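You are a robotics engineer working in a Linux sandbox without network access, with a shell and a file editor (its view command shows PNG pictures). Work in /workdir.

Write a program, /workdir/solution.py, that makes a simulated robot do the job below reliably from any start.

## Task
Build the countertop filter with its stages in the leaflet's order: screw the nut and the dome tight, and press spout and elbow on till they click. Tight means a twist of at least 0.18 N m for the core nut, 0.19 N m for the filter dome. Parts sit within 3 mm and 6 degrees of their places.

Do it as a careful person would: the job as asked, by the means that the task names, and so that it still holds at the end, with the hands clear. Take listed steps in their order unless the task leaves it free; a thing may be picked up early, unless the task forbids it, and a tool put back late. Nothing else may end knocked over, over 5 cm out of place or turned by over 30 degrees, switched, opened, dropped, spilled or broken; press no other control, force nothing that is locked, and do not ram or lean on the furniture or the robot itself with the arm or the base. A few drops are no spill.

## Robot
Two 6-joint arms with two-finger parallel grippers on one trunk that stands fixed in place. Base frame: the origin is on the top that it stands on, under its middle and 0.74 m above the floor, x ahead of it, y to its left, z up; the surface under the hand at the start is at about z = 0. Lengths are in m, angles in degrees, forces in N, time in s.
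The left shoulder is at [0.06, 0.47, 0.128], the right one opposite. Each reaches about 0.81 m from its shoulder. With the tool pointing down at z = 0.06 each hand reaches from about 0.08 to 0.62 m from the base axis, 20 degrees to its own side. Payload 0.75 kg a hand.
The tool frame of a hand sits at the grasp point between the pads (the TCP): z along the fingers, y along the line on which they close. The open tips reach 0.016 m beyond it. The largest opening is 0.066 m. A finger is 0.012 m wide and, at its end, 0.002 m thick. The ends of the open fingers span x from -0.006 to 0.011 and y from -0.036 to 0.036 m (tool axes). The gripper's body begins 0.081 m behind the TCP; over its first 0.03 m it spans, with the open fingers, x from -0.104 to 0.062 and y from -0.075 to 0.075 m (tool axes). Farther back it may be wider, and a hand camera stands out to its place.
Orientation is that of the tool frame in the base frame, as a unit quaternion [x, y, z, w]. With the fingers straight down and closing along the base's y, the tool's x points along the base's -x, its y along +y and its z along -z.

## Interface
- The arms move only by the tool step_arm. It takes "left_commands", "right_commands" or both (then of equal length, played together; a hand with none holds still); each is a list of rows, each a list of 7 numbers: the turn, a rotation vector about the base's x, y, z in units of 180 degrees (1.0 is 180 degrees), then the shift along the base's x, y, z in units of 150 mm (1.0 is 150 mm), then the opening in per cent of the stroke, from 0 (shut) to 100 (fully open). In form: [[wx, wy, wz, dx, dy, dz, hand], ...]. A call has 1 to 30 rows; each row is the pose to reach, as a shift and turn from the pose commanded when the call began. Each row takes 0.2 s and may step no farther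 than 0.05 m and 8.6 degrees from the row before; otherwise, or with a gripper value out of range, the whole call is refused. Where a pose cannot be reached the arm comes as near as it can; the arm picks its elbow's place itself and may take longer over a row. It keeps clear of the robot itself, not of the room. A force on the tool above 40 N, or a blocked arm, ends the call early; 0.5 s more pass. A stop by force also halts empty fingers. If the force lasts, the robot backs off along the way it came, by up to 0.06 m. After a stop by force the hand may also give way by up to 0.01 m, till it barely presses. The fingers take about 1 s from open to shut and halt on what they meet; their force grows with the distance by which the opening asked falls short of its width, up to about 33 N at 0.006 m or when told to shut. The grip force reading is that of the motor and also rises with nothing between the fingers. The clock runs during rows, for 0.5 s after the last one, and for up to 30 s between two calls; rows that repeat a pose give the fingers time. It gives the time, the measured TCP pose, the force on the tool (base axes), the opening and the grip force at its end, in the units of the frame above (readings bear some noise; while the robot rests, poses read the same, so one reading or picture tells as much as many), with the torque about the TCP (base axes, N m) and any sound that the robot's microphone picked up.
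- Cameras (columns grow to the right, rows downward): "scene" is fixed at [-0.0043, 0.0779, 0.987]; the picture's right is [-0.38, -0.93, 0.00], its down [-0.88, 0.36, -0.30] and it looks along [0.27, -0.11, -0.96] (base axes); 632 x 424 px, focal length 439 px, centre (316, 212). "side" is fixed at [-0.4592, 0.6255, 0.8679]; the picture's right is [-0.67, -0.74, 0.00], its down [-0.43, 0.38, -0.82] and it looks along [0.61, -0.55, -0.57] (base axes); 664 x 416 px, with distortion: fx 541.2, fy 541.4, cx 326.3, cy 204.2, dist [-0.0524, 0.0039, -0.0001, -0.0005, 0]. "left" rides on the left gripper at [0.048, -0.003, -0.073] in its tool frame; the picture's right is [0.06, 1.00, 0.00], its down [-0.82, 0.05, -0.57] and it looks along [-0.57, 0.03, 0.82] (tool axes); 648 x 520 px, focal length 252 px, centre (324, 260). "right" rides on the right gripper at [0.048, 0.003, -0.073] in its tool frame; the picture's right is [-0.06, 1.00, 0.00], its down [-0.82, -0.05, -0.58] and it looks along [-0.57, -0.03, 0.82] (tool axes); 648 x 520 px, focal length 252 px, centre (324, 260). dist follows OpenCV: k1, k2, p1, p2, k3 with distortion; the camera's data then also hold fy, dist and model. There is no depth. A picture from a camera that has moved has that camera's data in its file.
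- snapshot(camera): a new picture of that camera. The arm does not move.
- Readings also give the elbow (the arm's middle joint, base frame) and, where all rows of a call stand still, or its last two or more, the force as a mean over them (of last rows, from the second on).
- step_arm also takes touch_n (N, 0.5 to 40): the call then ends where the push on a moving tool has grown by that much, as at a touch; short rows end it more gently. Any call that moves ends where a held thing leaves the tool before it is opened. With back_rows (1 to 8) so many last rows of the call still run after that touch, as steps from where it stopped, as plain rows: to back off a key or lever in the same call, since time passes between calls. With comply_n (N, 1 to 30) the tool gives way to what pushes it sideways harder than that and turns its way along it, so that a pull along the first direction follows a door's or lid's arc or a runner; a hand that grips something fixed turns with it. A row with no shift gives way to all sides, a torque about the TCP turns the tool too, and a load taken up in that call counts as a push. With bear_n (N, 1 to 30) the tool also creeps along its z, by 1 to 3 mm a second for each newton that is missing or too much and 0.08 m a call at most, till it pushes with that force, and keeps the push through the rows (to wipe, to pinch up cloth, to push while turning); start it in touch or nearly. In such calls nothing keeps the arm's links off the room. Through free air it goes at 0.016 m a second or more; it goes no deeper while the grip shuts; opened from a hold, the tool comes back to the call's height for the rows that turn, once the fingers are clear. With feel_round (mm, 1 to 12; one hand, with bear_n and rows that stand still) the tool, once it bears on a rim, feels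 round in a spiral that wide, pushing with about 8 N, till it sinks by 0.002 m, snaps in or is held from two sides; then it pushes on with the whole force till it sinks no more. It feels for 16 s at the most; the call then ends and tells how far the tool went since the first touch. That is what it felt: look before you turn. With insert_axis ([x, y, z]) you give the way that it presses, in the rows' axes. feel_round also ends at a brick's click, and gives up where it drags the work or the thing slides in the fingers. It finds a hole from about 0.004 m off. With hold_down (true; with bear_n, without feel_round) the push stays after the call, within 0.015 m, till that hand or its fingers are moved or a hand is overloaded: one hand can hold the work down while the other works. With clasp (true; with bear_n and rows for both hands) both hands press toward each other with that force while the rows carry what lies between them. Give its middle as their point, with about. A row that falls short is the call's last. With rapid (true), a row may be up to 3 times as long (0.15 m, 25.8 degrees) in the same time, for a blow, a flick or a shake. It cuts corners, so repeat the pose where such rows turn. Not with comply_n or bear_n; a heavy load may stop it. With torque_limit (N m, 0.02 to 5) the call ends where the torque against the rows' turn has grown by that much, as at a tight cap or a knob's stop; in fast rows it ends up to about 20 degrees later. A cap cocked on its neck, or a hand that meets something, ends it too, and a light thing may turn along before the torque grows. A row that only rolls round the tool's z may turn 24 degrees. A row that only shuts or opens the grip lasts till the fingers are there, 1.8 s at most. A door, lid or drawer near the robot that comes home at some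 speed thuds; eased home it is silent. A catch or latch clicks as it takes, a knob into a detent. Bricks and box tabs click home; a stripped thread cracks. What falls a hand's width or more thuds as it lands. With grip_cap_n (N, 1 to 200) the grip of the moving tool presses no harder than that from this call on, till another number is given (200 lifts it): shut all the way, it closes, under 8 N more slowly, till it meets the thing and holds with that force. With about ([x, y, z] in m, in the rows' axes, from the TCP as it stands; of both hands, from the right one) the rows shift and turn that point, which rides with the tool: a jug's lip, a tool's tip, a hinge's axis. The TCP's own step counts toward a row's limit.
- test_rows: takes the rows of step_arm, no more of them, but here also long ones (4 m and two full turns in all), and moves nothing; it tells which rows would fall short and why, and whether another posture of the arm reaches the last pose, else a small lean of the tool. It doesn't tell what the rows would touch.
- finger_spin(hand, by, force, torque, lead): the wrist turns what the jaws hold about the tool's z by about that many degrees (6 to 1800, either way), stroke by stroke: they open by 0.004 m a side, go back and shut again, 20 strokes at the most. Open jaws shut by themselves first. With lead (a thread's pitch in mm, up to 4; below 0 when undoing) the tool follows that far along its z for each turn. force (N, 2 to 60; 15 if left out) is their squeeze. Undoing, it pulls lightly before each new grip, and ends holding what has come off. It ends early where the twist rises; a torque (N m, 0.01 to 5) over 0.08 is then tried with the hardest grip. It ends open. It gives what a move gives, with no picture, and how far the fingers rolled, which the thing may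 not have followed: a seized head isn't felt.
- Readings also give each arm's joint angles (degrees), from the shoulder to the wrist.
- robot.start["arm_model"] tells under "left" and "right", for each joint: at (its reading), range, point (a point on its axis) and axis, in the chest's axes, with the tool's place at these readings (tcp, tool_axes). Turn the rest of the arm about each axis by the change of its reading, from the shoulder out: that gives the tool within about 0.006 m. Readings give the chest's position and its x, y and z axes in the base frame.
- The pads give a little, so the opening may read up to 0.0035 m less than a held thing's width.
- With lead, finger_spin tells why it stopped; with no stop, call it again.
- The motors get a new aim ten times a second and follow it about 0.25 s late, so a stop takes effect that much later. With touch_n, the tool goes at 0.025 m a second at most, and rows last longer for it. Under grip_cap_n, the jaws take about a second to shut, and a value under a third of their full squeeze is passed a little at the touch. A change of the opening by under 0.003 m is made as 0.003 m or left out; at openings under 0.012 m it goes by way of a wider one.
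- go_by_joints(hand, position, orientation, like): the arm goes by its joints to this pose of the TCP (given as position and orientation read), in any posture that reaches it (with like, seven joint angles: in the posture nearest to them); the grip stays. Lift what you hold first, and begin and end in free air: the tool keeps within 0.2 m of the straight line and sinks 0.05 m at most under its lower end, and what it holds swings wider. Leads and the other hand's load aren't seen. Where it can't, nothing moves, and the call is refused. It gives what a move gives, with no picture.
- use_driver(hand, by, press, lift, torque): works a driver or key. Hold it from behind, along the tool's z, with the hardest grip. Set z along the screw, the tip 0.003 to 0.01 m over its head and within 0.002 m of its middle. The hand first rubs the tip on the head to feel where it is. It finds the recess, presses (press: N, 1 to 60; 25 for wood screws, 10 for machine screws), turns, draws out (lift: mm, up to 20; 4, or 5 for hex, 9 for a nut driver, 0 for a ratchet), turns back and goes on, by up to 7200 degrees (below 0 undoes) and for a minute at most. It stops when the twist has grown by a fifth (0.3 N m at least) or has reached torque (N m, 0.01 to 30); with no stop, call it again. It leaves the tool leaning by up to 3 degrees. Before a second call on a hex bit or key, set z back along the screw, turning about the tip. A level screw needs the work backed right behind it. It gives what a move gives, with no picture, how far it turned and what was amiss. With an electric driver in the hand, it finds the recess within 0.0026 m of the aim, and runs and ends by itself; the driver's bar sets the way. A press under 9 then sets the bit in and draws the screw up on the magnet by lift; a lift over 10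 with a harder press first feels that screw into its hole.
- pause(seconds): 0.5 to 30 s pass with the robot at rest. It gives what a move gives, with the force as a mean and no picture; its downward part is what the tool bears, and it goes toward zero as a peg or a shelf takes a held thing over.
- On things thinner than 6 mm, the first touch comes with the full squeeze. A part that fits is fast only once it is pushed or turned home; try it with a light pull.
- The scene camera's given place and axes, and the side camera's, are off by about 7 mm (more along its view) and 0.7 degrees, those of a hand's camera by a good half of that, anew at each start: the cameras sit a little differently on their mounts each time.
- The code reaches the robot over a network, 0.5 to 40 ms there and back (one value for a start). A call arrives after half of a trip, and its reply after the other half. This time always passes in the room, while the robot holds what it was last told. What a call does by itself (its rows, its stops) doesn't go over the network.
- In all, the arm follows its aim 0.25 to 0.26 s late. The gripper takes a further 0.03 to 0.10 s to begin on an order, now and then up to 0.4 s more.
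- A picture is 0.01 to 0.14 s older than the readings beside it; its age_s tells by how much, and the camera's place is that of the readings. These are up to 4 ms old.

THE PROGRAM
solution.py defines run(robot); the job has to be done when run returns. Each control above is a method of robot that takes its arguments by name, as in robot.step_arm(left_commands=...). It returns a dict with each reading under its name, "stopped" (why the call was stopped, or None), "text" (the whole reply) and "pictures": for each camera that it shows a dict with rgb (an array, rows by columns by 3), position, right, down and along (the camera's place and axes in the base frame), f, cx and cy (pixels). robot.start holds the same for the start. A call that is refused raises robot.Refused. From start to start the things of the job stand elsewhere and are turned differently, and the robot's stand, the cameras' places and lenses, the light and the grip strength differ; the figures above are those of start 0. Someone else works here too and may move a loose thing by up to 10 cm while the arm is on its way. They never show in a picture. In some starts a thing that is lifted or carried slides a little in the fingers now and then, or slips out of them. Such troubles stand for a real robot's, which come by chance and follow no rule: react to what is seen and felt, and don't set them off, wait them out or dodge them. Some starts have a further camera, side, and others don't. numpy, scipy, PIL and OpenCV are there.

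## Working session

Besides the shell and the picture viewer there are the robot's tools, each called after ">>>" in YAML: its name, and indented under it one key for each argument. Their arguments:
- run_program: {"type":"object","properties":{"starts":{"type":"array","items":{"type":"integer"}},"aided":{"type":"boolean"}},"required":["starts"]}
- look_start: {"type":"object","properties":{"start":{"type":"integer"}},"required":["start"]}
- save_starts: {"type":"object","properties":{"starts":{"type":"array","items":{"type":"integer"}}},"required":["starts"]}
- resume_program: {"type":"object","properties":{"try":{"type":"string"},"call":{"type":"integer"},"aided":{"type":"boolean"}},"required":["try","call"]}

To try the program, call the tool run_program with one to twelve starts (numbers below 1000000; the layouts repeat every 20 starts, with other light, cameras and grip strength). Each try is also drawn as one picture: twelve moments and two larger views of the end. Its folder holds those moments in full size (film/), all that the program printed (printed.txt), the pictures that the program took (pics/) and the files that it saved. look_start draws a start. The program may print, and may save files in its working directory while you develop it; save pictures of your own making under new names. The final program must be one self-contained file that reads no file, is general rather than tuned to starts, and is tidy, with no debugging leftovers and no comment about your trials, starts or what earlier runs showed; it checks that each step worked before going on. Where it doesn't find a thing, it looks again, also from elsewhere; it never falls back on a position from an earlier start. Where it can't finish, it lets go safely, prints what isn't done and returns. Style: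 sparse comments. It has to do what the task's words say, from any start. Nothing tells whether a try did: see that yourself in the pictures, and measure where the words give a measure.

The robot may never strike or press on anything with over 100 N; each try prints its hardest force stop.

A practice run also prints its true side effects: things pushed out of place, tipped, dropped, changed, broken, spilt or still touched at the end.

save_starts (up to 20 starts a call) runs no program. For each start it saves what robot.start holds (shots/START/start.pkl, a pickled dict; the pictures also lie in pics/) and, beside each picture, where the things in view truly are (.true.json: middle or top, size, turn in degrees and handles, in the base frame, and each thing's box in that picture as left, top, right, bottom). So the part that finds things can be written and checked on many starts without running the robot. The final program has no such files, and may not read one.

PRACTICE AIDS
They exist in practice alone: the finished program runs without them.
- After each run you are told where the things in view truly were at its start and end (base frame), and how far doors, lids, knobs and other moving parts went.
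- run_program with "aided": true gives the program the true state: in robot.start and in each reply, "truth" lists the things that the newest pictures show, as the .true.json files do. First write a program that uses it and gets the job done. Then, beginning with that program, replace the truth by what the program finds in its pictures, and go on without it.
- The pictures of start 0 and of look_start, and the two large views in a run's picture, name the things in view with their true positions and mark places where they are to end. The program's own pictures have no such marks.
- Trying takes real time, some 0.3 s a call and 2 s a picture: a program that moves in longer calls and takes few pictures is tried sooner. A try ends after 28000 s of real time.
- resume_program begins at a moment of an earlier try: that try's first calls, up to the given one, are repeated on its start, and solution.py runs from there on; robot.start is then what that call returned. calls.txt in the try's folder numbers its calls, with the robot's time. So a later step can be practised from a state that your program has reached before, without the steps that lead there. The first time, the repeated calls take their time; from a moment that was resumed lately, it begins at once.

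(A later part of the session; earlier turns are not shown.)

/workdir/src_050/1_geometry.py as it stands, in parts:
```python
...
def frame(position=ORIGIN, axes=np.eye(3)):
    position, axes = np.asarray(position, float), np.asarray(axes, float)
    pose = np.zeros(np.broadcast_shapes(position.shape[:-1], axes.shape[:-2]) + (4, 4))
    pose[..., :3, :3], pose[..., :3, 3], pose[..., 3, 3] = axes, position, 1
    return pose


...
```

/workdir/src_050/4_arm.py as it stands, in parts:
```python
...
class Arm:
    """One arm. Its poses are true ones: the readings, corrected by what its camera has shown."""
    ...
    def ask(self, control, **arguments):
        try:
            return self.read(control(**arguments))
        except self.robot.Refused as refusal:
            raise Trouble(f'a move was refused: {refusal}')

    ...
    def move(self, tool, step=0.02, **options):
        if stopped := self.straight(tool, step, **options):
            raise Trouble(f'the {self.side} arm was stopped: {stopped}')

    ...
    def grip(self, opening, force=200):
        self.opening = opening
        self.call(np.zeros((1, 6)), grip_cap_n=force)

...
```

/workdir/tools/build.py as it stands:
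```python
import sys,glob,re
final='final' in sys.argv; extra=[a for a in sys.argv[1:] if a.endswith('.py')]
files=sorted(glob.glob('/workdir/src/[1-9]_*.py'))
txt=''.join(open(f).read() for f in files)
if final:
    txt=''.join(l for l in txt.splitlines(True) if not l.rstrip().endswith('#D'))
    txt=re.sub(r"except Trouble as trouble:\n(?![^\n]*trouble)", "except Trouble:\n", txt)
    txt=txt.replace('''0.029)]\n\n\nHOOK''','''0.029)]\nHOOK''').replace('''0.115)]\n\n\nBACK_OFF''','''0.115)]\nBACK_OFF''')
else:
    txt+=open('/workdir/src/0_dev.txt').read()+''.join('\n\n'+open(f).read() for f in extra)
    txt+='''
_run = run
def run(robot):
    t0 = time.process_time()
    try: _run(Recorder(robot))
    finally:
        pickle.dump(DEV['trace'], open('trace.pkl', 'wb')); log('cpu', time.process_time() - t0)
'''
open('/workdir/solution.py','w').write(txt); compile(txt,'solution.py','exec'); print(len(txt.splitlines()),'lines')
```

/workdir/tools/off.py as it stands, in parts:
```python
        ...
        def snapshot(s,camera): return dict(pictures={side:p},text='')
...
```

>>> run_program:
  starts: [326,327,328,329,330,331,332,333,334,335,341,344]

```text
start 326: the program ran to its end; ended at 1170 s after 764 calls; force stops 0; side effects: none; picture: runs/053_start326/film.png
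truly, at the start (base frame, m): filter base middle [0.306, -0.059, 0.082], turned -97.0 degrees; core seal middle [0.285, 0.195, 0.014], turned 90.0 degrees; sediment stage middle [0.335, 0.13, 0.014], turned 90.0 degrees; alloy stage middle [0.245, 0.26, 0.014], turned 90.0 degrees; carbon stage middle [0.405, 0.195, 0.014], turned 90.0 degrees; mineral stage middle [0.245, 0.13, 0.014], turned 90.0 degrees; stone stage middle [0.335, 0.26, 0.014], turned 90.0 degrees; pressure plate middle [0.23, -0.239, 0.016], turned 94.0 degrees; core nut middle [0.234, -0.304, 0.011], turned -86.0 degrees; filter dome middle [0.385, -0.243, 0.086], turned -86.0 degrees; spout middle [0.365, -0.355, 0.075], turned -86.0 degrees; inlet elbow middle [0.274, -0.367, 0.021], turned -86.0 degrees; stage tray middle [0.33, 0.195, 0.007], turned -90.0 degrees; countertop filter leaflet middle [0.58, -0.047, 0.133], turned -89.0 degrees; dome tray middle [0.319, -0.298, 0.016], turned -86.0 degrees; red tea towel middle [0.336, 0.425, 0.022], its own corners [[0.377, 0.407, 0.001], [0.431, 0.338, 0.044], [0.276, 0.401, 0.001], [0.337, 0.542, 0.001]], 21% lying open
truly, at the end (base frame, m): filter base middle [0.303, -0.061, 0.082], turned -103.0 degrees; core seal middle [0.303, -0.06, 0.04], turned -88.0 degrees; sediment stage middle [0.303, -0.061, 0.052], turned 174.0 degrees; alloy stage middle [0.303, -0.061, 0.072], turned -53.0 degrees; carbon stage middle [0.303, -0.061, 0.092], turned -68.0 degrees; mineral stage middle [0.303, -0.061, 0.112], turned -156.0 degrees; stone stage middle [0.303, -0.061, 0.132], turned -76.0 degrees; pressure plate middle [0.303, -0.061, 0.146], turned 99.0 degrees; core nut middle [0.303, -0.061, 0.157], turned -112.0 degrees; filter dome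 middle [0.303, -0.061, 0.106], turned -24.0 degrees; spout middle [0.245, -0.111, 0.102], turned -104.0 degrees; inlet elbow middle [0.339, 0.004, 0.047], turned -102.0 degrees; red tea towel middle [0.336, 0.425, 0.022], its own corners [[0.377, 0.407, 0.001], [0.431, 0.338, 0.044], [0.276, 0.401, 0.001], [0.337, 0.542, 0.001]], 21% lying open; dome tray middle [0.318, -0.298, 0.016], turned -86.0 degrees; stage tray middle [0.33, 0.195, 0.007], turned -90.0 degrees

start 327: the program ran to its end; ended at 1231 s after 796 calls; force stops 0; side effects: none; picture: runs/053_start327/film.png
truly, at the start (base frame, m): filter base middle [0.221, -0.039, 0.082], turned -111.0 degrees; core seal middle [0.285, 0.195, 0.014], turned 90.0 degrees; sediment stage middle [0.335, 0.13, 0.014], turned 90.0 degrees; alloy stage middle [0.245, 0.26, 0.014], turned 90.0 degrees; carbon stage middle [0.405, 0.195, 0.014], turned 90.0 degrees; mineral stage middle [0.245, 0.13, 0.014], turned 90.0 degrees; stone stage middle [0.335, 0.26, 0.014], turned 90.0 degrees; pressure plate middle [0.22, -0.253, 0.016], turned 91.0 degrees; core nut middle [0.22, -0.318, 0.011], turned -89.0 degrees; filter dome middle [0.375, -0.266, 0.086], turned -89.0 degrees; spout middle [0.348, -0.377, 0.075], turned -89.0 degrees; inlet elbow middle [0.256, -0.384, 0.021], turned -89.0 degrees; stage tray middle [0.33, 0.195, 0.007], turned -90.0 degrees; countertop filter leaflet middle [0.581, -0.103, 0.133], turned -91.0 degrees; red tea towel middle [0.336, 0.425, 0.022], its own corners [[0.377, 0.407, 0.001], [0.431, 0.338, 0.044], [0.276, 0.401, 0.001], [0.337, 0.542, 0.001]], 21% lying open; dome tray middle [0.305, -0.317, 0.016], turned -89.0 degrees
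truly, at the end (base frame, m): filter base middle [0.219, -0.039, 0.082], turned -111.0 degrees; core seal middle [0.218, -0.04, 0.04], turned -19.0 degrees; sediment stage middle [0.219, -0.039, 0.052], turned -29.0 degrees; alloy stage middle [0.219, -0.039, 0.072], turned -34.0 degrees; carbon stage middle [0.219, -0.039, 0.092], turned -105.0 degrees; mineral stage middle [0.219, -0.039, 0.112], turned -31.0 degrees; stone stage middle [0.219, -0.039, 0.132], turned -84.0 degrees; pressure plate middle [0.219, -0.039, 0.146], turned 113.0 degrees; core nut middle [0.219, -0.04, 0.157], turned -118.0 degrees; filter dome middle [0.219, -0.039, 0.106], turned 17.0 degrees; spout middle [0.154, -0.082, 0.102], turned -110.0 degrees; inlet elbow middle [0.263, 0.02, 0.047], turned -112.0 degrees; red tea towel middle [0.336, 0.425, 0.022], its own corners [[0.377, 0.407, 0.001], [0.431, 0.338, 0.044], [0.276, 0.401, 0.001], [0.337, 0.542, 0.001]], 21% lying open; dome tray middle [0.305, -0.317, 0.016], turned -89.0 degrees; stage tray middle [0.332, 0.196, 0.007], turned -91.0 degrees

start 328: the program ran to its end; ended at 1112 s after 713 calls; force stops 0; side effects: none; picture: runs/053_start328/film.png
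truly, at the start (base frame, m): filter base middle [0.226, -0.062, 0.082], turned 5.0 degrees; core seal middle [0.285, 0.195, 0.014], turned 90.0 degrees; sediment stage middle [0.335, 0.13, 0.014], turned 90.0 degrees; alloy stage middle [0.245, 0.26, 0.014], turned 90.0 degrees; carbon stage middle [0.405, 0.195, 0.014], turned 90.0 degrees; mineral stage middle [0.245, 0.13, 0.014], turned 90.0 degrees; stone stage middle [0.335, 0.26, 0.014], turned 90.0 degrees; pressure plate middle [0.232, -0.238, 0.016], turned 87.0 degrees; core nut middle [0.229, -0.303, 0.011], turned -93.0 degrees; filter dome middle [0.386, -0.261, 0.086], turned -93.0 degrees; spout middle [0.353, -0.369, 0.075], turned -92.0 degrees; inlet elbow middle [0.261, -0.371, 0.021], turned -93.0 degrees; stage tray middle [0.33, 0.195, 0.007], turned -90.0 degrees; countertop filter leaflet middle [0.595, -0.055, 0.133], turned -90.0 degrees; dome tray middle [0.314, -0.307, 0.016], turned -93.0 degrees; red tea towel middle [0.336, 0.425, 0.022], its own corners [[0.377, 0.407, 0.001], [0.431, 0.338, 0.044], [0.276, 0.401, 0.001], [0.337, 0.542, 0.001]], 21% lying open
truly, at the end (base frame, m): filter base middle [0.227, -0.063, 0.082], turned 5.0 degrees; core seal middle [0.227, -0.063, 0.04], turned -20.0 degrees; sediment stage middle [0.226, -0.063, 0.052], turned -34.0 degrees; alloy stage middle [0.227, -0.063, 0.072], turned -26.0 degrees; carbon stage middle [0.227, -0.063, 0.092], turned -92.0 degrees; mineral stage middle [0.227, -0.063, 0.112], turned -54.0 degrees; stone stage middle [0.227, -0.063, 0.132], turned -56.0 degrees; pressure plate middle [0.227, -0.063, 0.146], turned 108.0 degrees; core nut middle [0.227, -0.063, 0.157], turned -72.0 degrees; filter dome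 middle [0.227, -0.063, 0.106], turned -6.0 degrees; spout middle [0.292, -0.104, 0.102], turned 4.0 degrees; inlet elbow middle [0.155, -0.049, 0.047], turned 7.0 degrees; red tea towel middle [0.336, 0.425, 0.022], its own corners [[0.377, 0.407, 0.001], [0.431, 0.338, 0.044], [0.276, 0.401, 0.001], [0.337, 0.542, 0.001]], 21% lying open; dome tray middle [0.311, -0.307, 0.016], turned -93.0 degrees; stage tray middle [0.337, 0.195, 0.007], turned -90.0 degrees

start 329: the program ran to its end; ended at 1133 s after 696 calls; force stops 0; side effects: none; picture: runs/053_start329/film.png
truly, at the start (base frame, m): filter base middle [0.3, -0.057, 0.082], turned 130.0 degrees; core seal middle [0.298, 0.198, 0.014], turned 91.0 degrees; sediment stage middle [0.35, 0.134, 0.014], turned 91.0 degrees; alloy stage middle [0.257, 0.262, 0.014], turned 91.0 degrees; carbon stage middle [0.418, 0.2, 0.014], turned 91.0 degrees; mineral stage middle [0.26, 0.132, 0.014], turned 91.0 degrees; stone stage middle [0.347, 0.264, 0.014], turned 91.0 degrees; pressure plate middle [0.244, -0.247, 0.016], turned 91.0 degrees; core nut middle [0.245, -0.312, 0.011], turned -89.0 degrees; filter dome middle [0.399, -0.259, 0.086], turned -89.0 degrees; spout middle [0.373, -0.37, 0.075], turned -89.0 degrees; inlet elbow middle [0.281, -0.377, 0.021], turned -89.0 degrees; stage tray middle [0.343, 0.199, 0.007], turned -89.0 degrees; dome tray middle [0.33, -0.311, 0.016], turned -89.0 degrees; countertop filter leaflet middle [0.595, -0.055, 0.133], turned -90.0 degrees; red tea towel middle [0.336, 0.425, 0.022], its own corners [[0.377, 0.407, 0.001], [0.431, 0.338, 0.044], [0.276, 0.401, 0.001], [0.337, 0.542, 0.001]], 21% lying open
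truly, at the end (base frame, m): filter base middle [0.298, -0.057, 0.082], turned 132.0 degrees; core seal middle [0.298, -0.056, 0.04], turned -176.0 degrees; sediment stage middle [0.298, -0.056, 0.052], turned 177.0 degrees; alloy stage middle [0.297, -0.056, 0.072], turned -168.0 degrees; carbon stage middle [0.298, -0.056, 0.092], turned -57.0 degrees; mineral stage middle [0.298, -0.057, 0.112], turned -144.0 degrees; stone stage middle [0.298, -0.056, 0.132], turned -174.0 degrees; pressure plate middle [0.298, -0.056, 0.146], turned 103.0 degrees; core nut middle [0.298, -0.057, 0.157], turned -89.0 degrees; filter dome middle [0.298, -0.057, 0.106], turned -10.0 degrees; spout middle [0.291, 0.02, 0.102], turned 131.0 degrees; inlet elbow middle [0.33, -0.123, 0.047], turned 131.0 degrees; red tea towel middle [0.336, 0.425, 0.022], its own corners [[0.377, 0.407, 0.001], [0.431, 0.338, 0.044], [0.276, 0.401, 0.001], [0.337, 0.542, 0.001]], 21% lying open; dome tray middle [0.328, -0.31, 0.016], turned -89.0 degrees; stage tray middle [0.343, 0.199, 0.007], turned -89.0 degrees

start 330: the program ran to its end; ended at 1121 s after 694 calls; force stops 0; side effects: none; picture: runs/053_start330/film.png
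truly, at the start (base frame, m): filter base middle [0.366, -0.062, 0.082], turned 30.0 degrees; core seal middle [0.285, 0.195, 0.014], turned 90.0 degrees; sediment stage middle [0.335, 0.13, 0.014], turned 90.0 degrees; alloy stage middle [0.245, 0.26, 0.014], turned 90.0 degrees; carbon stage middle [0.405, 0.195, 0.014], turned 90.0 degrees; mineral stage middle [0.245, 0.13, 0.014], turned 90.0 degrees; stone stage middle [0.335, 0.26, 0.014], turned 90.0 degrees; pressure plate middle [0.237, -0.252, 0.016], turned 88.0 degrees; core nut middle [0.235, -0.317, 0.011], turned -92.0 degrees; filter dome middle [0.391, -0.271, 0.086], turned -92.0 degrees; spout middle [0.36, -0.381, 0.075], turned -91.0 degrees; inlet elbow middle [0.268, -0.384, 0.021], turned -92.0 degrees; stage tray middle [0.33, 0.195, 0.007], turned -90.0 degrees; countertop filter leaflet middle [0.592, -0.049, 0.133], turned -89.0 degrees; dome tray middle [0.32, -0.319, 0.016], turned -92.0 degrees; red tea towel middle [0.336, 0.425, 0.022], its own corners [[0.377, 0.407, 0.001], [0.431, 0.338, 0.044], [0.276, 0.401, 0.001], [0.337, 0.542, 0.001]], 21% lying open
truly, at the end (base frame, m): filter base middle [0.366, -0.061, 0.082], turned 26.0 degrees; core seal middle [0.365, -0.061, 0.04], turned -178.0 degrees; sediment stage middle [0.366, -0.061, 0.052], turned -165.0 degrees; alloy stage middle [0.366, -0.061, 0.072], turned -165.0 degrees; carbon stage middle [0.366, -0.061, 0.092], turned -51.0 degrees; mineral stage middle [0.366, -0.062, 0.112], turned -141.0 degrees; stone stage middle [0.366, -0.062, 0.132], turned -64.0 degrees; pressure plate middle [0.366, -0.062, 0.146], turned 85.0 degrees; core nut middle [0.366, -0.061, 0.157], turned -116.0 degrees; filter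 dome middle [0.366, -0.061, 0.106], turned -18.0 degrees; spout middle [0.321, -0.36, 0.027], turned -94.0 degrees; inlet elbow middle [0.268, -0.383, 0.021], turned -101.0 degrees; red tea towel middle [0.336, 0.425, 0.022], its own corners [[0.377, 0.407, 0.001], [0.431, 0.338, 0.044], [0.276, 0.401, 0.001], [0.337, 0.542, 0.001]], 21% lying open; dome tray middle [0.319, -0.32, 0.016], turned -92.0 degrees; stage tray middle [0.33, 0.195, 0.007], turned -90.0 degrees
Not done: spout, inlet elbow (the spout is not to be seen).

start 331: the program ran to its end; ended at 1091 s after 702 calls; force stops 0; side effects: none; picture: runs/053_start331/film.png
truly, at the start (base frame, m): filter base middle [0.312, -0.046, 0.082], turned 148.0 degrees; core seal middle [0.285, 0.195, 0.014], turned 90.0 degrees; sediment stage middle [0.335, 0.13, 0.014], turned 90.0 degrees; alloy stage middle [0.245, 0.26, 0.014], turned 90.0 degrees; carbon stage middle [0.405, 0.195, 0.014], turned 90.0 degrees; mineral stage middle [0.245, 0.13, 0.014], turned 90.0 degrees; stone stage middle [0.335, 0.26, 0.014], turned 90.0 degrees; pressure plate middle [0.213, -0.239, 0.016], turned 95.0 degrees; core nut middle [0.219, -0.303, 0.011], turned -85.0 degrees; filter dome middle [0.369, -0.24, 0.086], turned -85.0 degrees; spout middle [0.351, -0.352, 0.075], turned -85.0 degrees; inlet elbow middle [0.26, -0.366, 0.021], turned -85.0 degrees; stage tray middle [0.33, 0.195, 0.007], turned -90.0 degrees; countertop filter leaflet middle [0.583, -0.032, 0.133], turned -88.0 degrees; dome tray middle [0.304, -0.296, 0.016], turned -85.0 degrees; red tea towel middle [0.336, 0.425, 0.022], its own corners [[0.376, 0.407, 0.001], [0.431, 0.338, 0.044], [0.276, 0.401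, 0.001], [0.336, 0.542, 0.001]], 21% lying open
truly, at the end (base frame, m): filter base middle [0.311, -0.046, 0.082], turned 148.0 degrees; core seal middle [0.311, -0.046, 0.04], turned 171.0 degrees; sediment stage middle [0.311, -0.046, 0.052], turned -179.0 degrees; alloy stage middle [0.311, -0.046, 0.072], turned -53.0 degrees; carbon stage middle [0.311, -0.046, 0.092], turned -58.0 degrees; mineral stage middle [0.312, -0.047, 0.112], turned -130.0 degrees; stone stage middle [0.311, -0.046, 0.132], turned -170.0 degrees; pressure plate middle [0.311, -0.046, 0.146], turned 100.0 degrees; core nut middle [0.311, -0.046, 0.157], turned -83.0 degrees; filter dome middle [0.311, -0.046, 0.106], turned -7.0 degrees; spout middle [0.283, 0.025, 0.102], turned 148.0 degrees; inlet elbow middle [0.361, -0.101, 0.047], turned 148.0 degrees; red tea towel middle [0.336, 0.425, 0.022], its own corners [[0.376, 0.407, 0.001], [0.431, 0.338, 0.044], [0.276, 0.401, 0.001], [0.336, 0.542, 0.001]], 21% lying open; dome tray middle [0.302, -0.296, 0.016], turned -85.0 degrees; stage tray middle [0.33, 0.195, 0.007], turned -90.0 degrees

start 332: the program ran to its end; ended at 1205 s after 738 calls; force stops 0; side effects: none; picture: runs/053_start332/film.png
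truly, at the start (base frame, m): filter base middle [0.256, -0.006, 0.082], turned -46.0 degrees; core seal middle [0.293, 0.247, 0.014], turned 87.0 degrees; sediment stage middle [0.34, 0.179, 0.014], turned 87.0 degrees; alloy stage middle [0.257, 0.314, 0.014], turned 87.0 degrees; carbon stage middle [0.413, 0.24, 0.014], turned 87.0 degrees; mineral stage middle [0.25, 0.184, 0.014], turned 87.0 degrees; stone stage middle [0.347, 0.309, 0.014], turned 87.0 degrees; pressure plate middle [0.232, -0.198, 0.016], turned 90.0 degrees; core nut middle [0.231, -0.263, 0.011], turned -90.0 degrees; filter dome middle [0.387, -0.214, 0.086], turned -90.0 degrees; spout middle [0.358, -0.324, 0.075], turned -90.0 degrees; inlet elbow middle [0.266, -0.329, 0.021], turned -90.0 degrees; stage tray middle [0.338, 0.244, 0.007], turned -93.0 degrees; countertop filter leaflet middle [0.595, -0.005, 0.133], turned -90.0 degrees; dome tray middle [0.316, -0.264, 0.016], turned -90.0 degrees; red tea towel middle [0.336, 0.475, 0.022], its own corners [[0.377, 0.457, 0.001], [0.431, 0.388, 0.044], [0.276, 0.451, 0.001], [0.337, 0.592, 0.001]], 21% lying open
truly, at the end (base frame, m): filter base middle [0.253, -0.005, 0.082], turned -45.0 degrees; core seal middle [0.253, -0.005, 0.04], turned -11.0 degrees; sediment stage middle [0.253, -0.006, 0.052], turned -30.0 degrees; alloy stage middle [0.253, -0.006, 0.072], turned -32.0 degrees; carbon stage middle [0.253, -0.006, 0.092], turned -54.0 degrees; mineral stage middle [0.253, -0.005, 0.112], turned -62.0 degrees; stone stage middle [0.253, -0.005, 0.132], turned -73.0 degrees; pressure plate middle [0.253, -0.006, 0.146], turned 100.0 degrees; core nut middle [0.253, -0.005, 0.157], turned -93.0 degrees; filter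 dome middle [0.253, -0.005, 0.106], turned -33.0 degrees; spout middle [0.265, -0.081, 0.102], turned -45.0 degrees; inlet elbow middle [0.217, 0.059, 0.047], turned -48.0 degrees; red tea towel middle [0.336, 0.475, 0.022], its own corners [[0.377, 0.457, 0.001], [0.431, 0.388, 0.044], [0.276, 0.451, 0.001], [0.337, 0.592, 0.001]], 21% lying open; stage tray middle [0.338, 0.245, 0.007], turned -93.0 degrees; dome tray middle [0.315, -0.264, 0.016], turned -91.0 degrees

start 333: the program ran to its end; ended at 1217 s after 788 calls; force stops 0; side effects: none; picture: runs/053_start333/film.png
truly, at the start (base frame, m): filter base middle [0.358, -0.058, 0.082], turned 40.0 degrees; core seal middle [0.293, 0.183, 0.014], turned 96.0 degrees; sediment stage middle [0.349, 0.124, 0.014], turned 96.0 degrees; alloy stage middle [0.247, 0.244, 0.014], turned 96.0 degrees; carbon stage middle [0.412, 0.195, 0.014], turned 96.0 degrees; mineral stage middle [0.259, 0.115, 0.014], turned 96.0 degrees; stone stage middle [0.336, 0.253, 0.014], turned 96.0 degrees; pressure plate middle [0.241, -0.237, 0.016], turned 92.0 degrees; core nut middle [0.243, -0.302, 0.011], turned -88.0 degrees; filter dome middle [0.396, -0.246, 0.086], turned -88.0 degrees; spout middle [0.373, -0.357, 0.075], turned -87.0 degrees; inlet elbow middle [0.281, -0.366, 0.021], turned -88.0 degrees; stage tray middle [0.338, 0.188, 0.007], turned -84.0 degrees; countertop filter leaflet middle [0.595, -0.055, 0.133], turned -90.0 degrees; dome tray middle [0.328, -0.298, 0.016], turned -88.0 degrees; red tea towel middle [0.336, 0.425, 0.022], its own corners [[0.377, 0.407, 0.001], [0.431, 0.338, 0.044], [0.276, 0.401, 0.001], [0.337, 0.542, 0.001]], 21% lying open
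truly, at the end (base frame, m): filter base middle [0.355, -0.056, 0.082], turned 39.0 degrees; core seal middle [0.356, -0.056, 0.04], turned -176.0 degrees; sediment stage middle [0.356, -0.056, 0.052], turned -167.0 degrees; alloy stage middle [0.356, -0.057, 0.072], turned -156.0 degrees; carbon stage middle [0.355, -0.056, 0.092], turned -45.0 degrees; mineral stage middle [0.356, -0.057, 0.112], turned -125.0 degrees; stone stage middle [0.356, -0.056, 0.132], turned -157.0 degrees; pressure plate middle [0.356, -0.056, 0.146], turned 91.0 degrees; core nut middle [0.355, -0.056, 0.157], turned -91.0 degrees; filter dome middle [0.355, -0.056, 0.106], turned -45.0 degrees; spout middle [0.432, -0.053, 0.102], turned 39.0 degrees; inlet elbow middle [0.288, -0.086, 0.047], turned 39.0 degrees; red tea towel middle [0.336, 0.425, 0.022], its own corners [[0.377, 0.407, 0.001], [0.431, 0.338, 0.044], [0.276, 0.401, 0.001], [0.337, 0.542, 0.001]], 21% lying open; dome tray middle [0.328, -0.298, 0.016], turned -88.0 degrees; stage tray middle [0.34, 0.187, 0.007], turned -85.0 degrees

start 334: the program ran to its end; ended at 1150 s after 720 calls; force stops 0; side effects: none; picture: runs/053_start334/film.png
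truly, at the start (base frame, m): filter base middle [0.243, -0.05, 0.082], turned 59.0 degrees; core seal middle [0.298, 0.191, 0.014], turned 91.0 degrees; sediment stage middle [0.348, 0.127, 0.014], turned 91.0 degrees; alloy stage middle [0.257, 0.256, 0.014], turned 91.0 degrees; carbon stage middle [0.418, 0.192, 0.014], turned 91.0 degrees; mineral stage middle [0.258, 0.126, 0.014], turned 91.0 degrees; stone stage middle [0.347, 0.257, 0.014], turned 91.0 degrees; pressure plate middle [0.23, -0.252, 0.016], turned 91.0 degrees; core nut middle [0.231, -0.317, 0.011], turned -89.0 degrees; filter dome middle [0.386, -0.265, 0.086], turned -89.0 degrees; spout middle [0.359, -0.376, 0.075], turned -89.0 degrees; inlet elbow middle [0.267, -0.382, 0.021], turned -89.0 degrees; stage tray middle [0.343, 0.192, 0.007], turned -89.0 degrees; countertop filter leaflet middle [0.595, -0.055, 0.133], turned -90.0 degrees; dome tray middle [0.316, -0.316, 0.016], turned -89.0 degrees; red tea towel middle [0.336, 0.425, 0.022], its own corners [[0.377, 0.407, 0.001], [0.431, 0.338, 0.044], [0.276, 0.401, 0.001], [0.337, 0.542, 0.001]], 21% lying open
truly, at the end (base frame, m): filter base middle [0.242, -0.051, 0.082], turned 60.0 degrees; core seal middle [0.242, -0.051, 0.04], turned 172.0 degrees; sediment stage middle [0.242, -0.051, 0.052], turned 171.0 degrees; alloy stage middle [0.242, -0.051, 0.072], turned -171.0 degrees; carbon stage middle [0.242, -0.051, 0.092], turned -58.0 degrees; mineral stage middle [0.242, -0.051, 0.112], turned -147.0 degrees; stone stage middle [0.242, -0.051, 0.132], turned -169.0 degrees; pressure plate middle [0.242, -0.051, 0.146], turned 103.0 degrees; core nut middle [0.242, -0.051, 0.157], turned -74.0 degrees; filter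 dome middle [0.242, -0.051, 0.106], turned -1.0 degrees; spout middle [0.312, -0.02, 0.102], turned 60.0 degrees; inlet elbow middle [0.189, -0.102, 0.047], turned 61.0 degrees; red tea towel middle [0.336, 0.425, 0.022], its own corners [[0.377, 0.407, 0.001], [0.431, 0.338, 0.044], [0.276, 0.401, 0.001], [0.337, 0.542, 0.001]], 21% lying open; dome tray middle [0.316, -0.316, 0.016], turned -89.0 degrees; stage tray middle [0.343, 0.192, 0.007], turned -89.0 degrees

start 335: the program ran to its end; ended at 1153 s after 736 calls; force stops 0; side effects: none; picture: runs/053_start335/film.png
truly, at the start (base frame, m): filter base middle [0.291, -0.082, 0.082], turned 159.0 degrees; core seal middle [0.292, 0.173, 0.014], turned 94.0 degrees; sediment stage middle [0.347, 0.112, 0.014], turned 94.0 degrees; alloy stage middle [0.248, 0.235, 0.014], turned 94.0 degrees; carbon stage middle [0.412, 0.182, 0.014], turned 94.0 degrees; mineral stage middle [0.257, 0.106, 0.014], turned 94.0 degrees; stone stage middle [0.338, 0.242, 0.014], turned 94.0 degrees; pressure plate middle [0.215, -0.242, 0.016], turned 90.0 degrees; core nut middle [0.215, -0.307, 0.011], turned -90.0 degrees; filter dome middle [0.37, -0.257, 0.086], turned -90.0 degrees; spout middle [0.342, -0.367, 0.075], turned -90.0 degrees; inlet elbow middle [0.25, -0.373, 0.021], turned -90.0 degrees; stage tray middle [0.337, 0.176, 0.007], turned -86.0 degrees; countertop filter leaflet middle [0.595, -0.055, 0.133], turned -90.0 degrees; dome tray middle [0.3, -0.307, 0.016], turned -90.0 degrees; red tea towel middle [0.336, 0.425, 0.022], its own corners [[0.376, 0.407, 0.001], [0.431, 0.338, 0.044], [0.276, 0.401, 0.001], [0.336, 0.542, 0.001]], 21% lying open
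truly, at the end (base frame, m): filter base middle [0.289, -0.084, 0.082], turned 161.0 degrees; core seal middle [0.289, -0.084, 0.04], turned -20.0 degrees; sediment stage middle [0.29, -0.083, 0.052], turned -38.0 degrees; alloy stage middle [0.29, -0.084, 0.072], turned -39.0 degrees; carbon stage middle [0.289, -0.084, 0.092], turned -59.0 degrees; mineral stage middle [0.289, -0.084, 0.112], turned -35.0 degrees; stone stage middle [0.289, -0.084, 0.132], turned -55.0 degrees; pressure plate middle [0.289, -0.084, 0.146], turned 92.0 degrees; core nut middle [0.289, -0.084, 0.157], turned -125.0 degrees; filter dome middle [0.289, -0.084, 0.106], turned -1.0 degrees; spout middle [0.246, -0.02, 0.102], turned 160.0 degrees; inlet elbow middle [0.35, -0.126, 0.047], turned 160.0 degrees; red tea towel middle [0.336, 0.425, 0.022], its own corners [[0.376, 0.407, 0.001], [0.431, 0.338, 0.044], [0.276, 0.401, 0.001], [0.336, 0.542, 0.001]], 21% lying open; dome tray middle [0.298, -0.308, 0.016], turned -90.0 degrees; stage tray middle [0.337, 0.176, 0.007], turned -86.0 degrees

start 341: the program ran to its end; ended at 1458 s after 884 calls; force stops 0; side effects: none; picture: runs/053_start341/film.png
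truly, at the start (base frame, m): filter base middle [0.337, -0.115, 0.082], turned -154.0 degrees; core seal middle [0.285, 0.145, 0.014], turned 90.0 degrees; sediment stage middle [0.335, 0.08, 0.014], turned 90.0 degrees; alloy stage middle [0.245, 0.21, 0.014], turned 90.0 degrees; carbon stage middle [0.405, 0.145, 0.014], turned 90.0 degrees; mineral stage middle [0.245, 0.08, 0.014], turned 90.0 degrees; stone stage middle [0.335, 0.21, 0.014], turned 90.0 degrees; pressure plate middle [0.23, -0.3, 0.016], turned 95.0 degrees; core nut middle [0.236, -0.365, 0.011], turned -85.0 degrees; filter dome middle [0.385, -0.3, 0.086], turned -85.0 degrees; spout middle [0.368, -0.413, 0.075], turned -84.0 degrees; inlet elbow middle [0.277, -0.427, 0.021], turned -85.0 degrees; stage tray middle [0.33, 0.145, 0.007], turned -90.0 degrees; dome tray middle [0.32, -0.357, 0.016], turned -85.0 degrees; countertop filter leaflet middle [0.587, -0.102, 0.133], turned -91.0 degrees; red tea towel middle [0.336, 0.375, 0.022], its own corners [[0.376, 0.357, 0.001], [0.431, 0.288, 0.044], [0.276, 0.351, 0.001], [0.336, 0.492, 0.001]], 21% lying open
truly, at the end (base frame, m): filter base middle [0.339, -0.116, 0.082], turned -157.0 degrees; core seal middle [0.339, -0.115, 0.04], turned -169.0 degrees; sediment stage middle [0.338, -0.116, 0.052], turned 178.0 degrees; alloy stage middle [0.339, -0.117, 0.072], turned -172.0 degrees; carbon stage middle [0.339, -0.117, 0.092], turned -42.0 degrees; mineral stage middle [0.339, -0.117, 0.112], turned -152.0 degrees; stone stage middle [0.339, -0.116, 0.132], turned -174.0 degrees; pressure plate middle [0.339, -0.116, 0.146], turned 94.0 degrees; core nut middle [0.339, -0.116, 0.157], turned 61.0 degrees; filter dome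 middle [0.339, -0.116, 0.106], turned -46.0 degrees; spout middle [0.263, -0.099, 0.102], turned -156.0 degrees; inlet elbow middle [0.412, -0.107, 0.047], turned -159.0 degrees; red tea towel middle [0.336, 0.375, 0.022], its own corners [[0.376, 0.357, 0.001], [0.431, 0.288, 0.044], [0.276, 0.351, 0.001], [0.336, 0.492, 0.001]], 21% lying open; dome tray middle [0.326, -0.358, 0.016], turned -84.0 degrees; stage tray middle [0.33, 0.145, 0.007], turned -90.0 degrees

start 344: the program ran to its end; ended at 1252 s after 844 calls; force stops 0; side effects: none; picture: runs/053_start344/film.png
truly, at the start (base frame, m): filter base middle [0.355, -0.043, 0.082], turned 96.0 degrees; core seal middle [0.298, 0.195, 0.014], turned 89.0 degrees; sediment stage middle [0.347, 0.13, 0.014], turned 89.0 degrees; alloy stage middle [0.259, 0.261, 0.014], turned 89.0 degrees; carbon stage middle [0.418, 0.193, 0.014], turned 89.0 degrees; mineral stage middle [0.257, 0.131, 0.014], turned 89.0 degrees; stone stage middle [0.349, 0.26, 0.014], turned 89.0 degrees; pressure plate middle [0.235, -0.239, 0.016], turned 83.0 degrees; core nut middle [0.228, -0.304, 0.011], turned -97.0 degrees; filter dome middle [0.388, -0.273, 0.086], turned -97.0 degrees; spout middle [0.347, -0.379, 0.075], turned -97.0 degrees; inlet elbow middle [0.255, -0.374, 0.021], turned -97.0 degrees; stage tray middle [0.343, 0.195, 0.007], turned -91.0 degrees; dome tray middle [0.312, -0.314, 0.016], turned -97.0 degrees; countertop filter leaflet middle [0.595, -0.055, 0.133], turned -90.0 degrees; red tea towel middle [0.336, 0.425, 0.022], its own corners [[0.377, 0.407, 0.001], [0.431, 0.338, 0.044], [0.276, 0.401, 0.001], [0.337, 0.542, 0.001]], 21% lying open
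truly, at the end (base frame, m): filter base middle [0.35, -0.044, 0.082], turned 98.0 degrees; core seal middle [0.349, -0.044, 0.04], turned 170.0 degrees; sediment stage middle [0.35, -0.043, 0.052], turned -180.0 degrees; alloy stage middle [0.349, -0.044, 0.072], turned -151.0 degrees; carbon stage middle [0.349, -0.044, 0.092], turned -43.0 degrees; mineral stage middle [0.35, -0.044, 0.112], turned -138.0 degrees; stone stage middle [0.35, -0.044, 0.132], turned -168.0 degrees; pressure plate middle [0.35, -0.044, 0.146], turned 96.0 degrees; core nut middle [0.35, -0.044, 0.157], turned -101.0 degrees; filter dome middle [0.35, -0.044, 0.106], turned 4.0 degrees; spout middle [0.386, 0.024, 0.102], turned 98.0 degrees; inlet elbow middle [0.339, -0.117, 0.047], turned 96.0 degrees; red tea towel middle [0.336, 0.425, 0.022], its own corners [[0.377, 0.407, 0.001], [0.431, 0.338, 0.044], [0.276, 0.401, 0.001], [0.337, 0.542, 0.001]], 21% lying open; dome tray middle [0.311, -0.314, 0.016], turned -97.0 degrees; stage tray middle [0.343, 0.195, 0.007], turned -91.0 degrees
```

```bash
cd /workdir; cmp solution.py exp/final_053.py && echo same; for d in runs/053_start*; do echo "$d: $(cat $d/printed.txt | tr '\n' ' ')"; done; ls runs/053_start330/pics/*.png | sed 's/.*\///; s/.png//' | tail -45 | tr '\n' ' '; cat tools/strip.py
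```

```text
same
runs/053_start326: 
runs/053_start327: 
runs/053_start328: 
runs/053_start329: 
runs/053_start330: Not done: spout, inlet elbow (the spout is not to be seen). 
runs/053_start331: 
runs/053_start332: 
runs/053_start333: 
runs/053_start334: 
runs/053_start335: 
runs/053_start341: 
runs/053_start344: 
567_right 586_right 605_right 622_right 637_right 644_right 646_right 648_right 650_right 654_right 663_scene 665_right 667_right 669_right 671_right 673_right 675_right 681_scene 683_right 685_right 687_right 689_right 691_right 693_right 699_scene 701_right 703_right 705_right 707_right 709_right 711_right 715_scene 717_right 719_right 721_right 723_right 725_right 727_right 731_scene 733_right 735_right 737_right 739_right 741_right 743_right import sys, cv2, glob, numpy as np
run, out = sys.argv[1:3]; names = sys.argv[3:]
T=[]
for n in names:
    f=[f for f in glob.glob('/workdir/runs/%s/pics/%s_*.png'%(run,n))][0]
    im=cv2.imread(f)
    im=cv2.resize(im[40:340,170:490] if 'scene' not in f else im[0:300,156:476],None,fx=1.2,fy=1.2,interpolation=cv2.INTER_CUBIC)[::-1,::-1].copy()
    cv2.putText(im,n,(3,18),0,0.6,(0,255,255),2); T.append(im)
while len(T)%5: T.append(0*T[0])
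cv2.imwrite(out,np.vstack([np.hstack(T[i:i+5]) for i in range(0,len(T),5)]))
```

View /workdir/runs/053_start330/film.png

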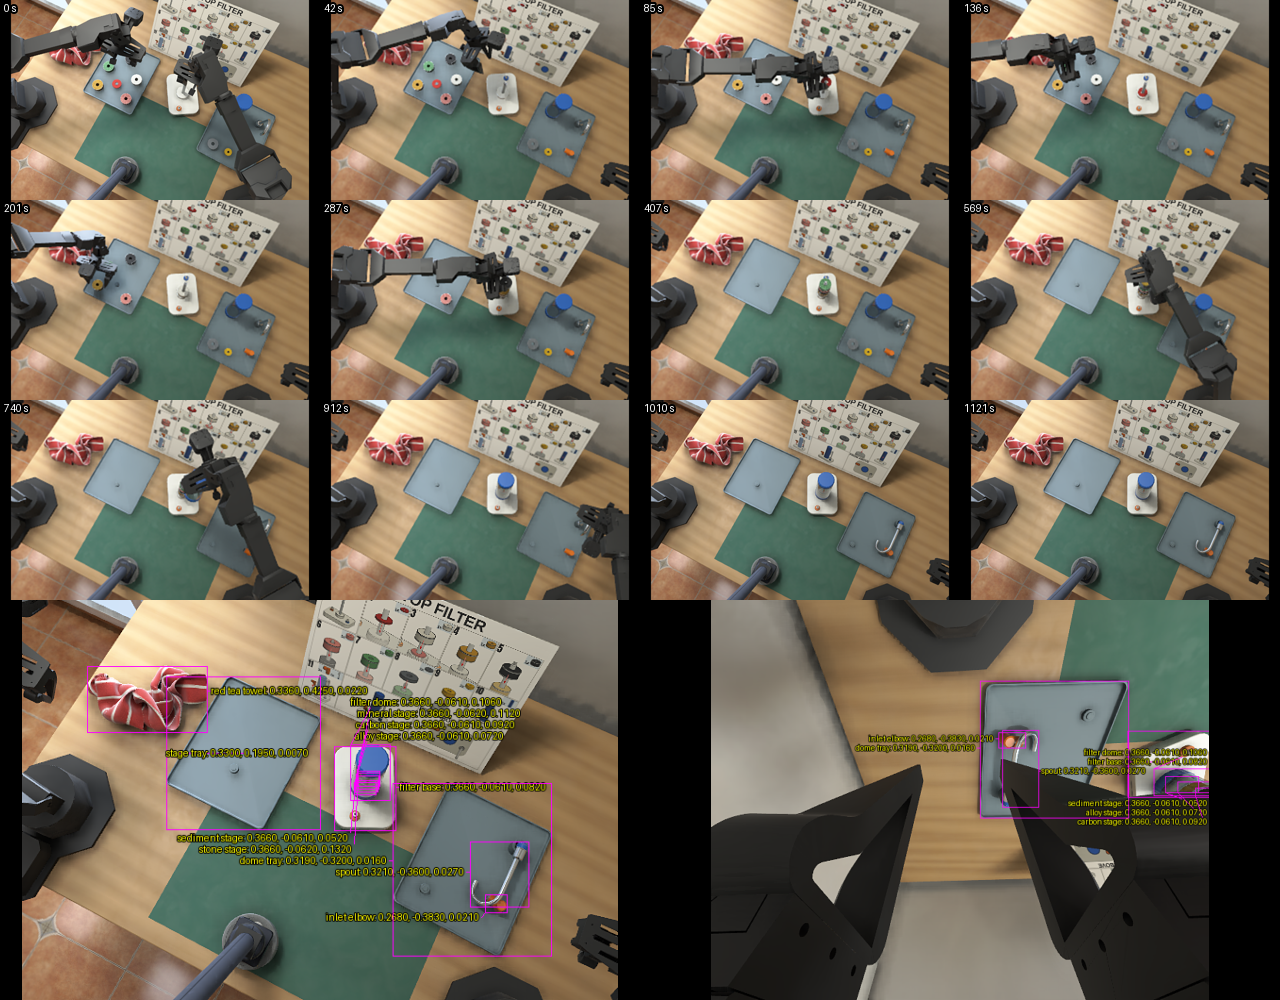

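```bash
cd /workdir; python3 - <<'EOF'
import cv2,glob,numpy as np
T=[]
for n in ['644','646','648','650','654','665']:
    im=cv2.imread(glob.glob('/workdir/runs/053_start330/pics/%s_*.png'%n)[0])[::-1,::-1].copy()
    cv2.putText(im,n,(3,22),0,0.8,(0,255,255),2); T.append(im)
cv2.imwrite('/tmp/s.png',np.vstack([np.hstack(T[:3]),np.hstack(T[3:])]))
EOF
sed -n '590,622p' runs/053_start330/calls.txt | tr '\n' ';'
```

```text
590 881.8 s step_arm;591 883.1 s step_arm;592 886.5 s step_arm;593 886.5 s snapshot;594 888.7 s step_arm;595 888.7 s snapshot;596 891.9 s step_arm;597 891.9 s snapshot;598 897.1 s step_arm;599 897.1 s snapshot;600 907.5 s step_arm;601 912.2 s step_arm;602 912.2 s snapshot;603 913.5 s step_arm;604 915.0 s step_arm;605 916.3 s step_arm;606 917.4 s step_arm;607 919.7 s step_arm;608 920.6 s step_arm;609 921.5 s step_arm;610 928.1 s step_arm;611 928.1 s snapshot;612 939.1 s step_arm;613 939.1 s snapshot;614 941.0 s step_arm;615 941.1 s snapshot;616 946.5 s step_arm;617 946.5 s snapshot;618 952.7 s step_arm;619 952.7 s snapshot;620 957.9 s step_arm;621 957.9 s snapshot;622 960.4 s step_arm;
```

View /tmp/s.png

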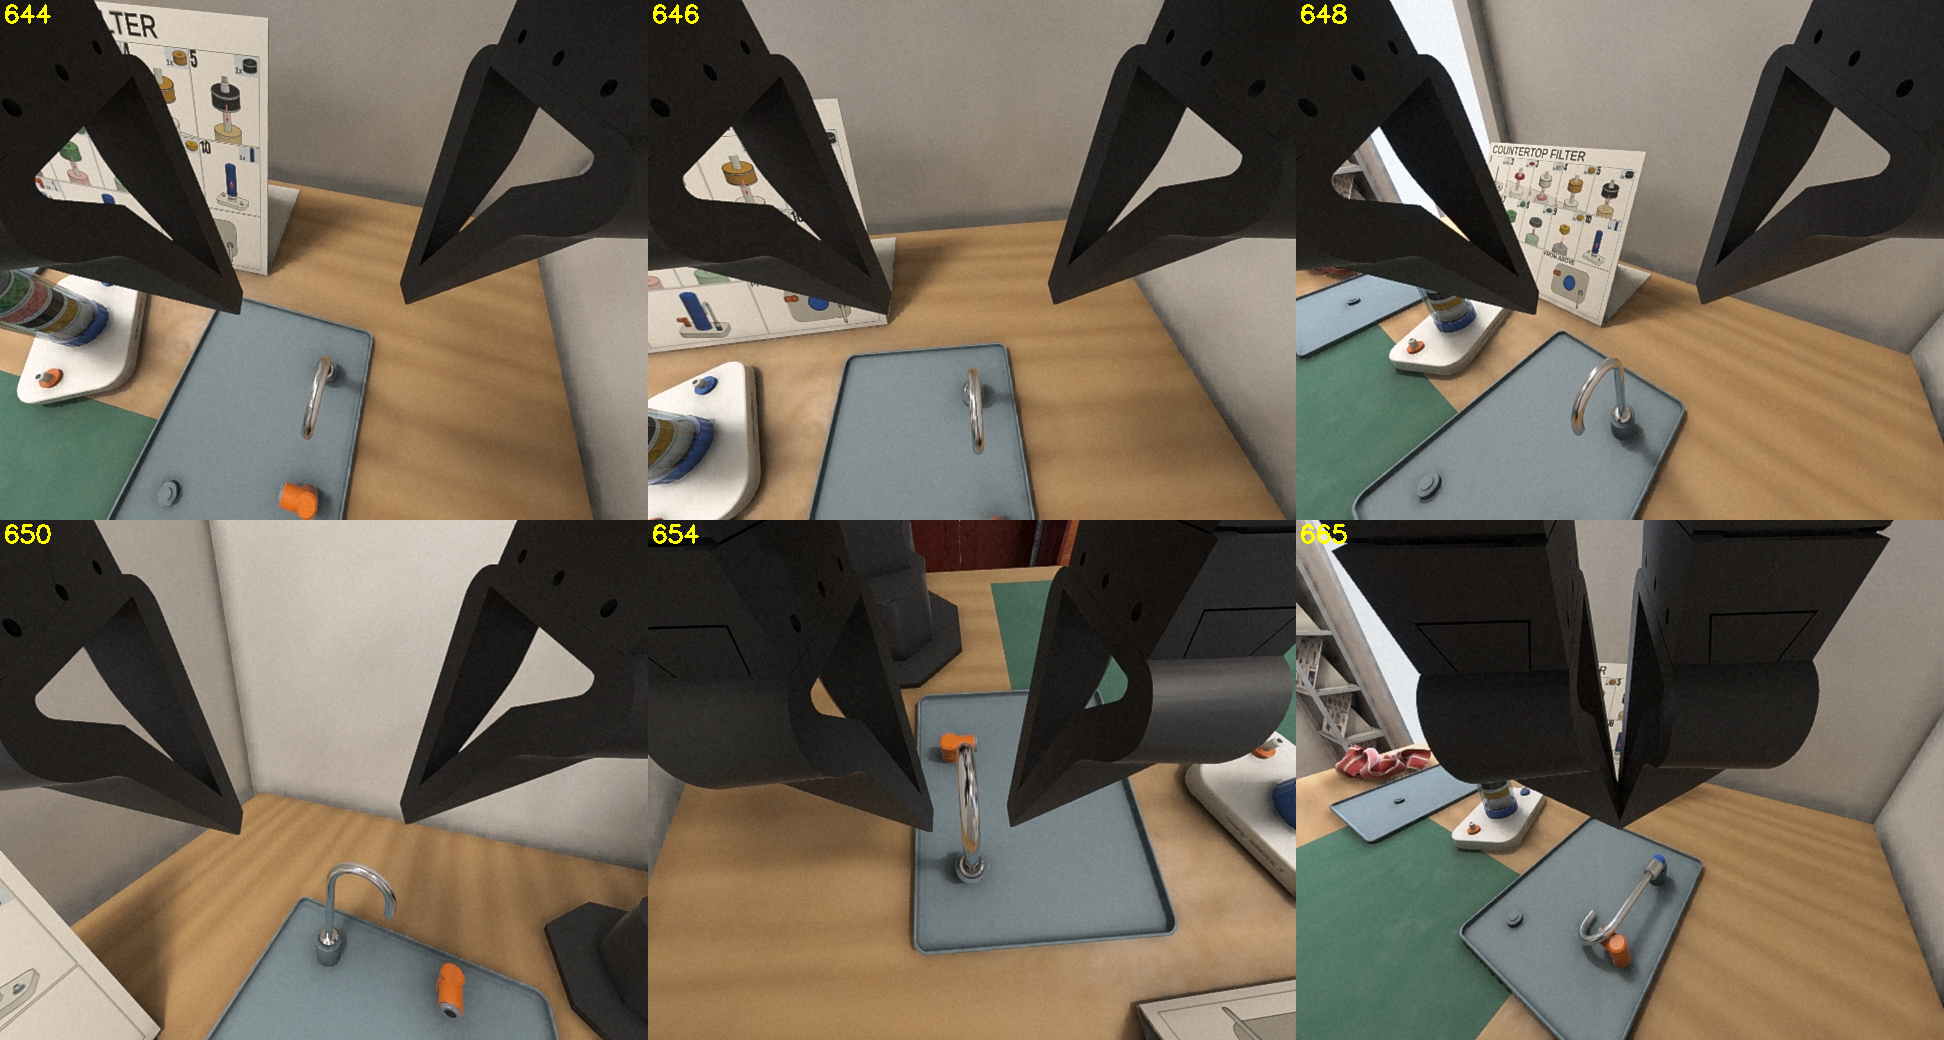

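```bash
cd /workdir; cat > exp/b1.py <<'EOF'
def truly(*a): pass
def run(robot):
    print(robot.start['text'][:1500])
    a = Arm(robot, 'right'); a.opening = 0
    def shots(tag):
        for c in ('right', 'scene'):
            r = robot.snapshot(camera=c)
            cv2.imwrite('x_%s_%s.png' % (tag, c), r['pictures'][c]['rgb'][..., ::-1])
    shots('a')
    r = a.ask(robot.pause, seconds=1.0); print('paused', r['right_opening'], [l for l in r['text'].splitlines() if l.startswith('heard')])
    shots('b')
    a.grip(0.03); shots('c')
    a.move(a.tool @ frame(-0.045 * Z), 0.015); shots('d')
EOF
python3 tools/build.py exp/b1.py
```

```text
1956 lines
```

>>> resume_program:
  try: "053_start330"
  call: 608

```text
start 330: the program ran to its end; ended at 925 s after 11 calls; force stops 0; side effects: none; picture: runs/054_start330/film.png
truly, at the start (base frame, m): filter base middle [0.366, -0.062, 0.082], turned 30.0 degrees; core seal middle [0.285, 0.195, 0.014], turned 90.0 degrees; sediment stage middle [0.335, 0.13, 0.014], turned 90.0 degrees; alloy stage middle [0.245, 0.26, 0.014], turned 90.0 degrees; carbon stage middle [0.405, 0.195, 0.014], turned 90.0 degrees; mineral stage middle [0.245, 0.13, 0.014], turned 90.0 degrees; stone stage middle [0.335, 0.26, 0.014], turned 90.0 degrees; pressure plate middle [0.237, -0.252, 0.016], turned 88.0 degrees; core nut middle [0.235, -0.317, 0.011], turned -92.0 degrees; filter dome middle [0.391, -0.271, 0.086], turned -92.0 degrees; spout middle [0.36, -0.381, 0.075], turned -91.0 degrees; inlet elbow middle [0.268, -0.384, 0.021], turned -92.0 degrees; stage tray middle [0.33, 0.195, 0.007], turned -90.0 degrees; countertop filter leaflet middle [0.592, -0.049, 0.133], turned -89.0 degrees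; dome tray middle [0.32, -0.319, 0.016], turned -92.0 degrees; red tea towel middle [0.336, 0.425, 0.022], its own corners [[0.377, 0.407, 0.001], [0.431, 0.338, 0.044], [0.276, 0.401, 0.001], [0.337, 0.542, 0.001]], 21% lying open
truly, at the end (base frame, m): filter base middle [0.366, -0.061, 0.082], turned 26.0 degrees; core seal middle [0.365, -0.061, 0.04], turned -178.0 degrees; sediment stage middle [0.366, -0.061, 0.052], turned -165.0 degrees; alloy stage middle [0.366, -0.061, 0.072], turned -165.0 degrees; carbon stage middle [0.366, -0.061, 0.092], turned -51.0 degrees; mineral stage middle [0.366, -0.062, 0.112], turned -141.0 degrees; stone stage middle [0.366, -0.062, 0.132], turned -64.0 degrees; pressure plate middle [0.366, -0.062, 0.146], turned 85.0 degrees; core nut middle [0.366, -0.061, 0.157], turned -116.0 degrees; filter dome middle [0.366, -0.061, 0.106], turned -18.0 degrees; spout middle [0.321, -0.36, 0.027], turned -94.0 degrees; inlet elbow middle [0.268, -0.383, 0.021], turned -101.0 degrees; dome tray middle [0.319, -0.32, 0.016], turned -92.0 degrees; red tea towel middle [0.336, 0.425, 0.022], its own corners [[0.377, 0.407, 0.001], [0.431, 0.338, 0.044], [0.276, 0.401, 0.001], [0.337, 0.542, 0.001]], 21% lying open; stage tray middle [0.33, 0.195, 0.007], turned -90.0 degrees; countertop filter leaflet middle [0.592, -0.049, 0.133], turned -89.0 degrees
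t: 920.6
left_position: [0.1995, 0.4558, 0.2907]
left_orientation: [-0.004, 1.0, 0.007, 0.006]
left_force: [-0.5, -0.6, 0.5]
left_mean force: [-0.15, 0.01, 0.05]
left_ft_torque: [-0.01, -0.01, -0.02]
left_opening: 0.0558
left_gripper_force: 0.1
left_joint angles: [7.0, -39.9, 0.0, 111.7, -0.9, 107.7, 7.1]
left_elbow: [-0.0858, 0.488, 0.396]
right_position: [0.3783, -0.3802, 0.165]
right_orientation: [0.992, -0.045, 0.117, -0.015]
right_force: [0.4, 0.3, -0.9]
right_mean force: [0.44, 0.53, -0.08]
right_ft_torque: [-0.04, -0.1, 0.02]
right_opening: 0.0
right_gripper_force: 25.7
right_joint angles: [17.5, -12.3, 0.0, 116.7, -3.4, 62.4, -156.0]
right_elbow: [0.055, -0.472, 0.434]
left joints allow a turn about the tool's z of: [180.0, -160.0]
chest position: [-0.0, -0.0001, 0.1282]
chest axes: [[1.0, 0.0, 0.0], [0.0, 1.0, 0.0], [0.0, 0.0, 1.0]]
paused 0.0 []
```

```bash
cd /workdir; cp exp/final_053.py solution.py; ls runs | tail -2
```

```text
053_start344
054_start330
```

```bash
cd /workdir; ls runs/054_start330 runs/054_start330/pics | head -40; python3 - <<'EOF'
import cv2,numpy as np
R='/workdir/runs/054_start330/'
T=[]
for t in 'abd':
    a=cv2.imread(R+'x_%s_right.png'%t)[::-1,::-1].copy(); s=cv2.imread(R+'x_%s_scene.png'%t)
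    s=cv2.resize(s[130:424,300:632],(648,520)); cv2.putText(a,t,(3,22),0,0.8,(0,255,255),2); T.append(np.vstack([a,s]))
cv2.imwrite('/tmp/s.png',np.hstack(T))
EOF
sed -n '600,611p' runs/054_start330/calls.txt
```

```text
runs/054_start330:
calls.pkl
calls.txt
film
film.png
log.txt
pics
printed.txt
solution.py
trace.pkl
x_a_right.png
x_a_scene.png
x_b_right.png
x_b_scene.png
x_c_right.png
x_c_scene.png
x_d_right.png
x_d_scene.png

runs/054_start330/pics:
662_right.json
662_right.png
663_scene.json
663_scene.png
665_right.json
665_right.png
666_scene.json
666_scene.png
668_right.json
668_right.png
669_scene.json
669_scene.png
671_right.json
671_right.png
672_scene.json
672_scene.png
600 907.5 s step_arm
601 912.2 s step_arm
602 912.2 s snapshot
603 913.5 s step_arm
604 915.0 s step_arm
605 916.3 s step_arm
606 917.4 s step_arm
607 919.7 s step_arm
608 920.6 s step_arm
609 920.6 s snapshot
610 920.7 s snapshot
611 922.2 s pause
```

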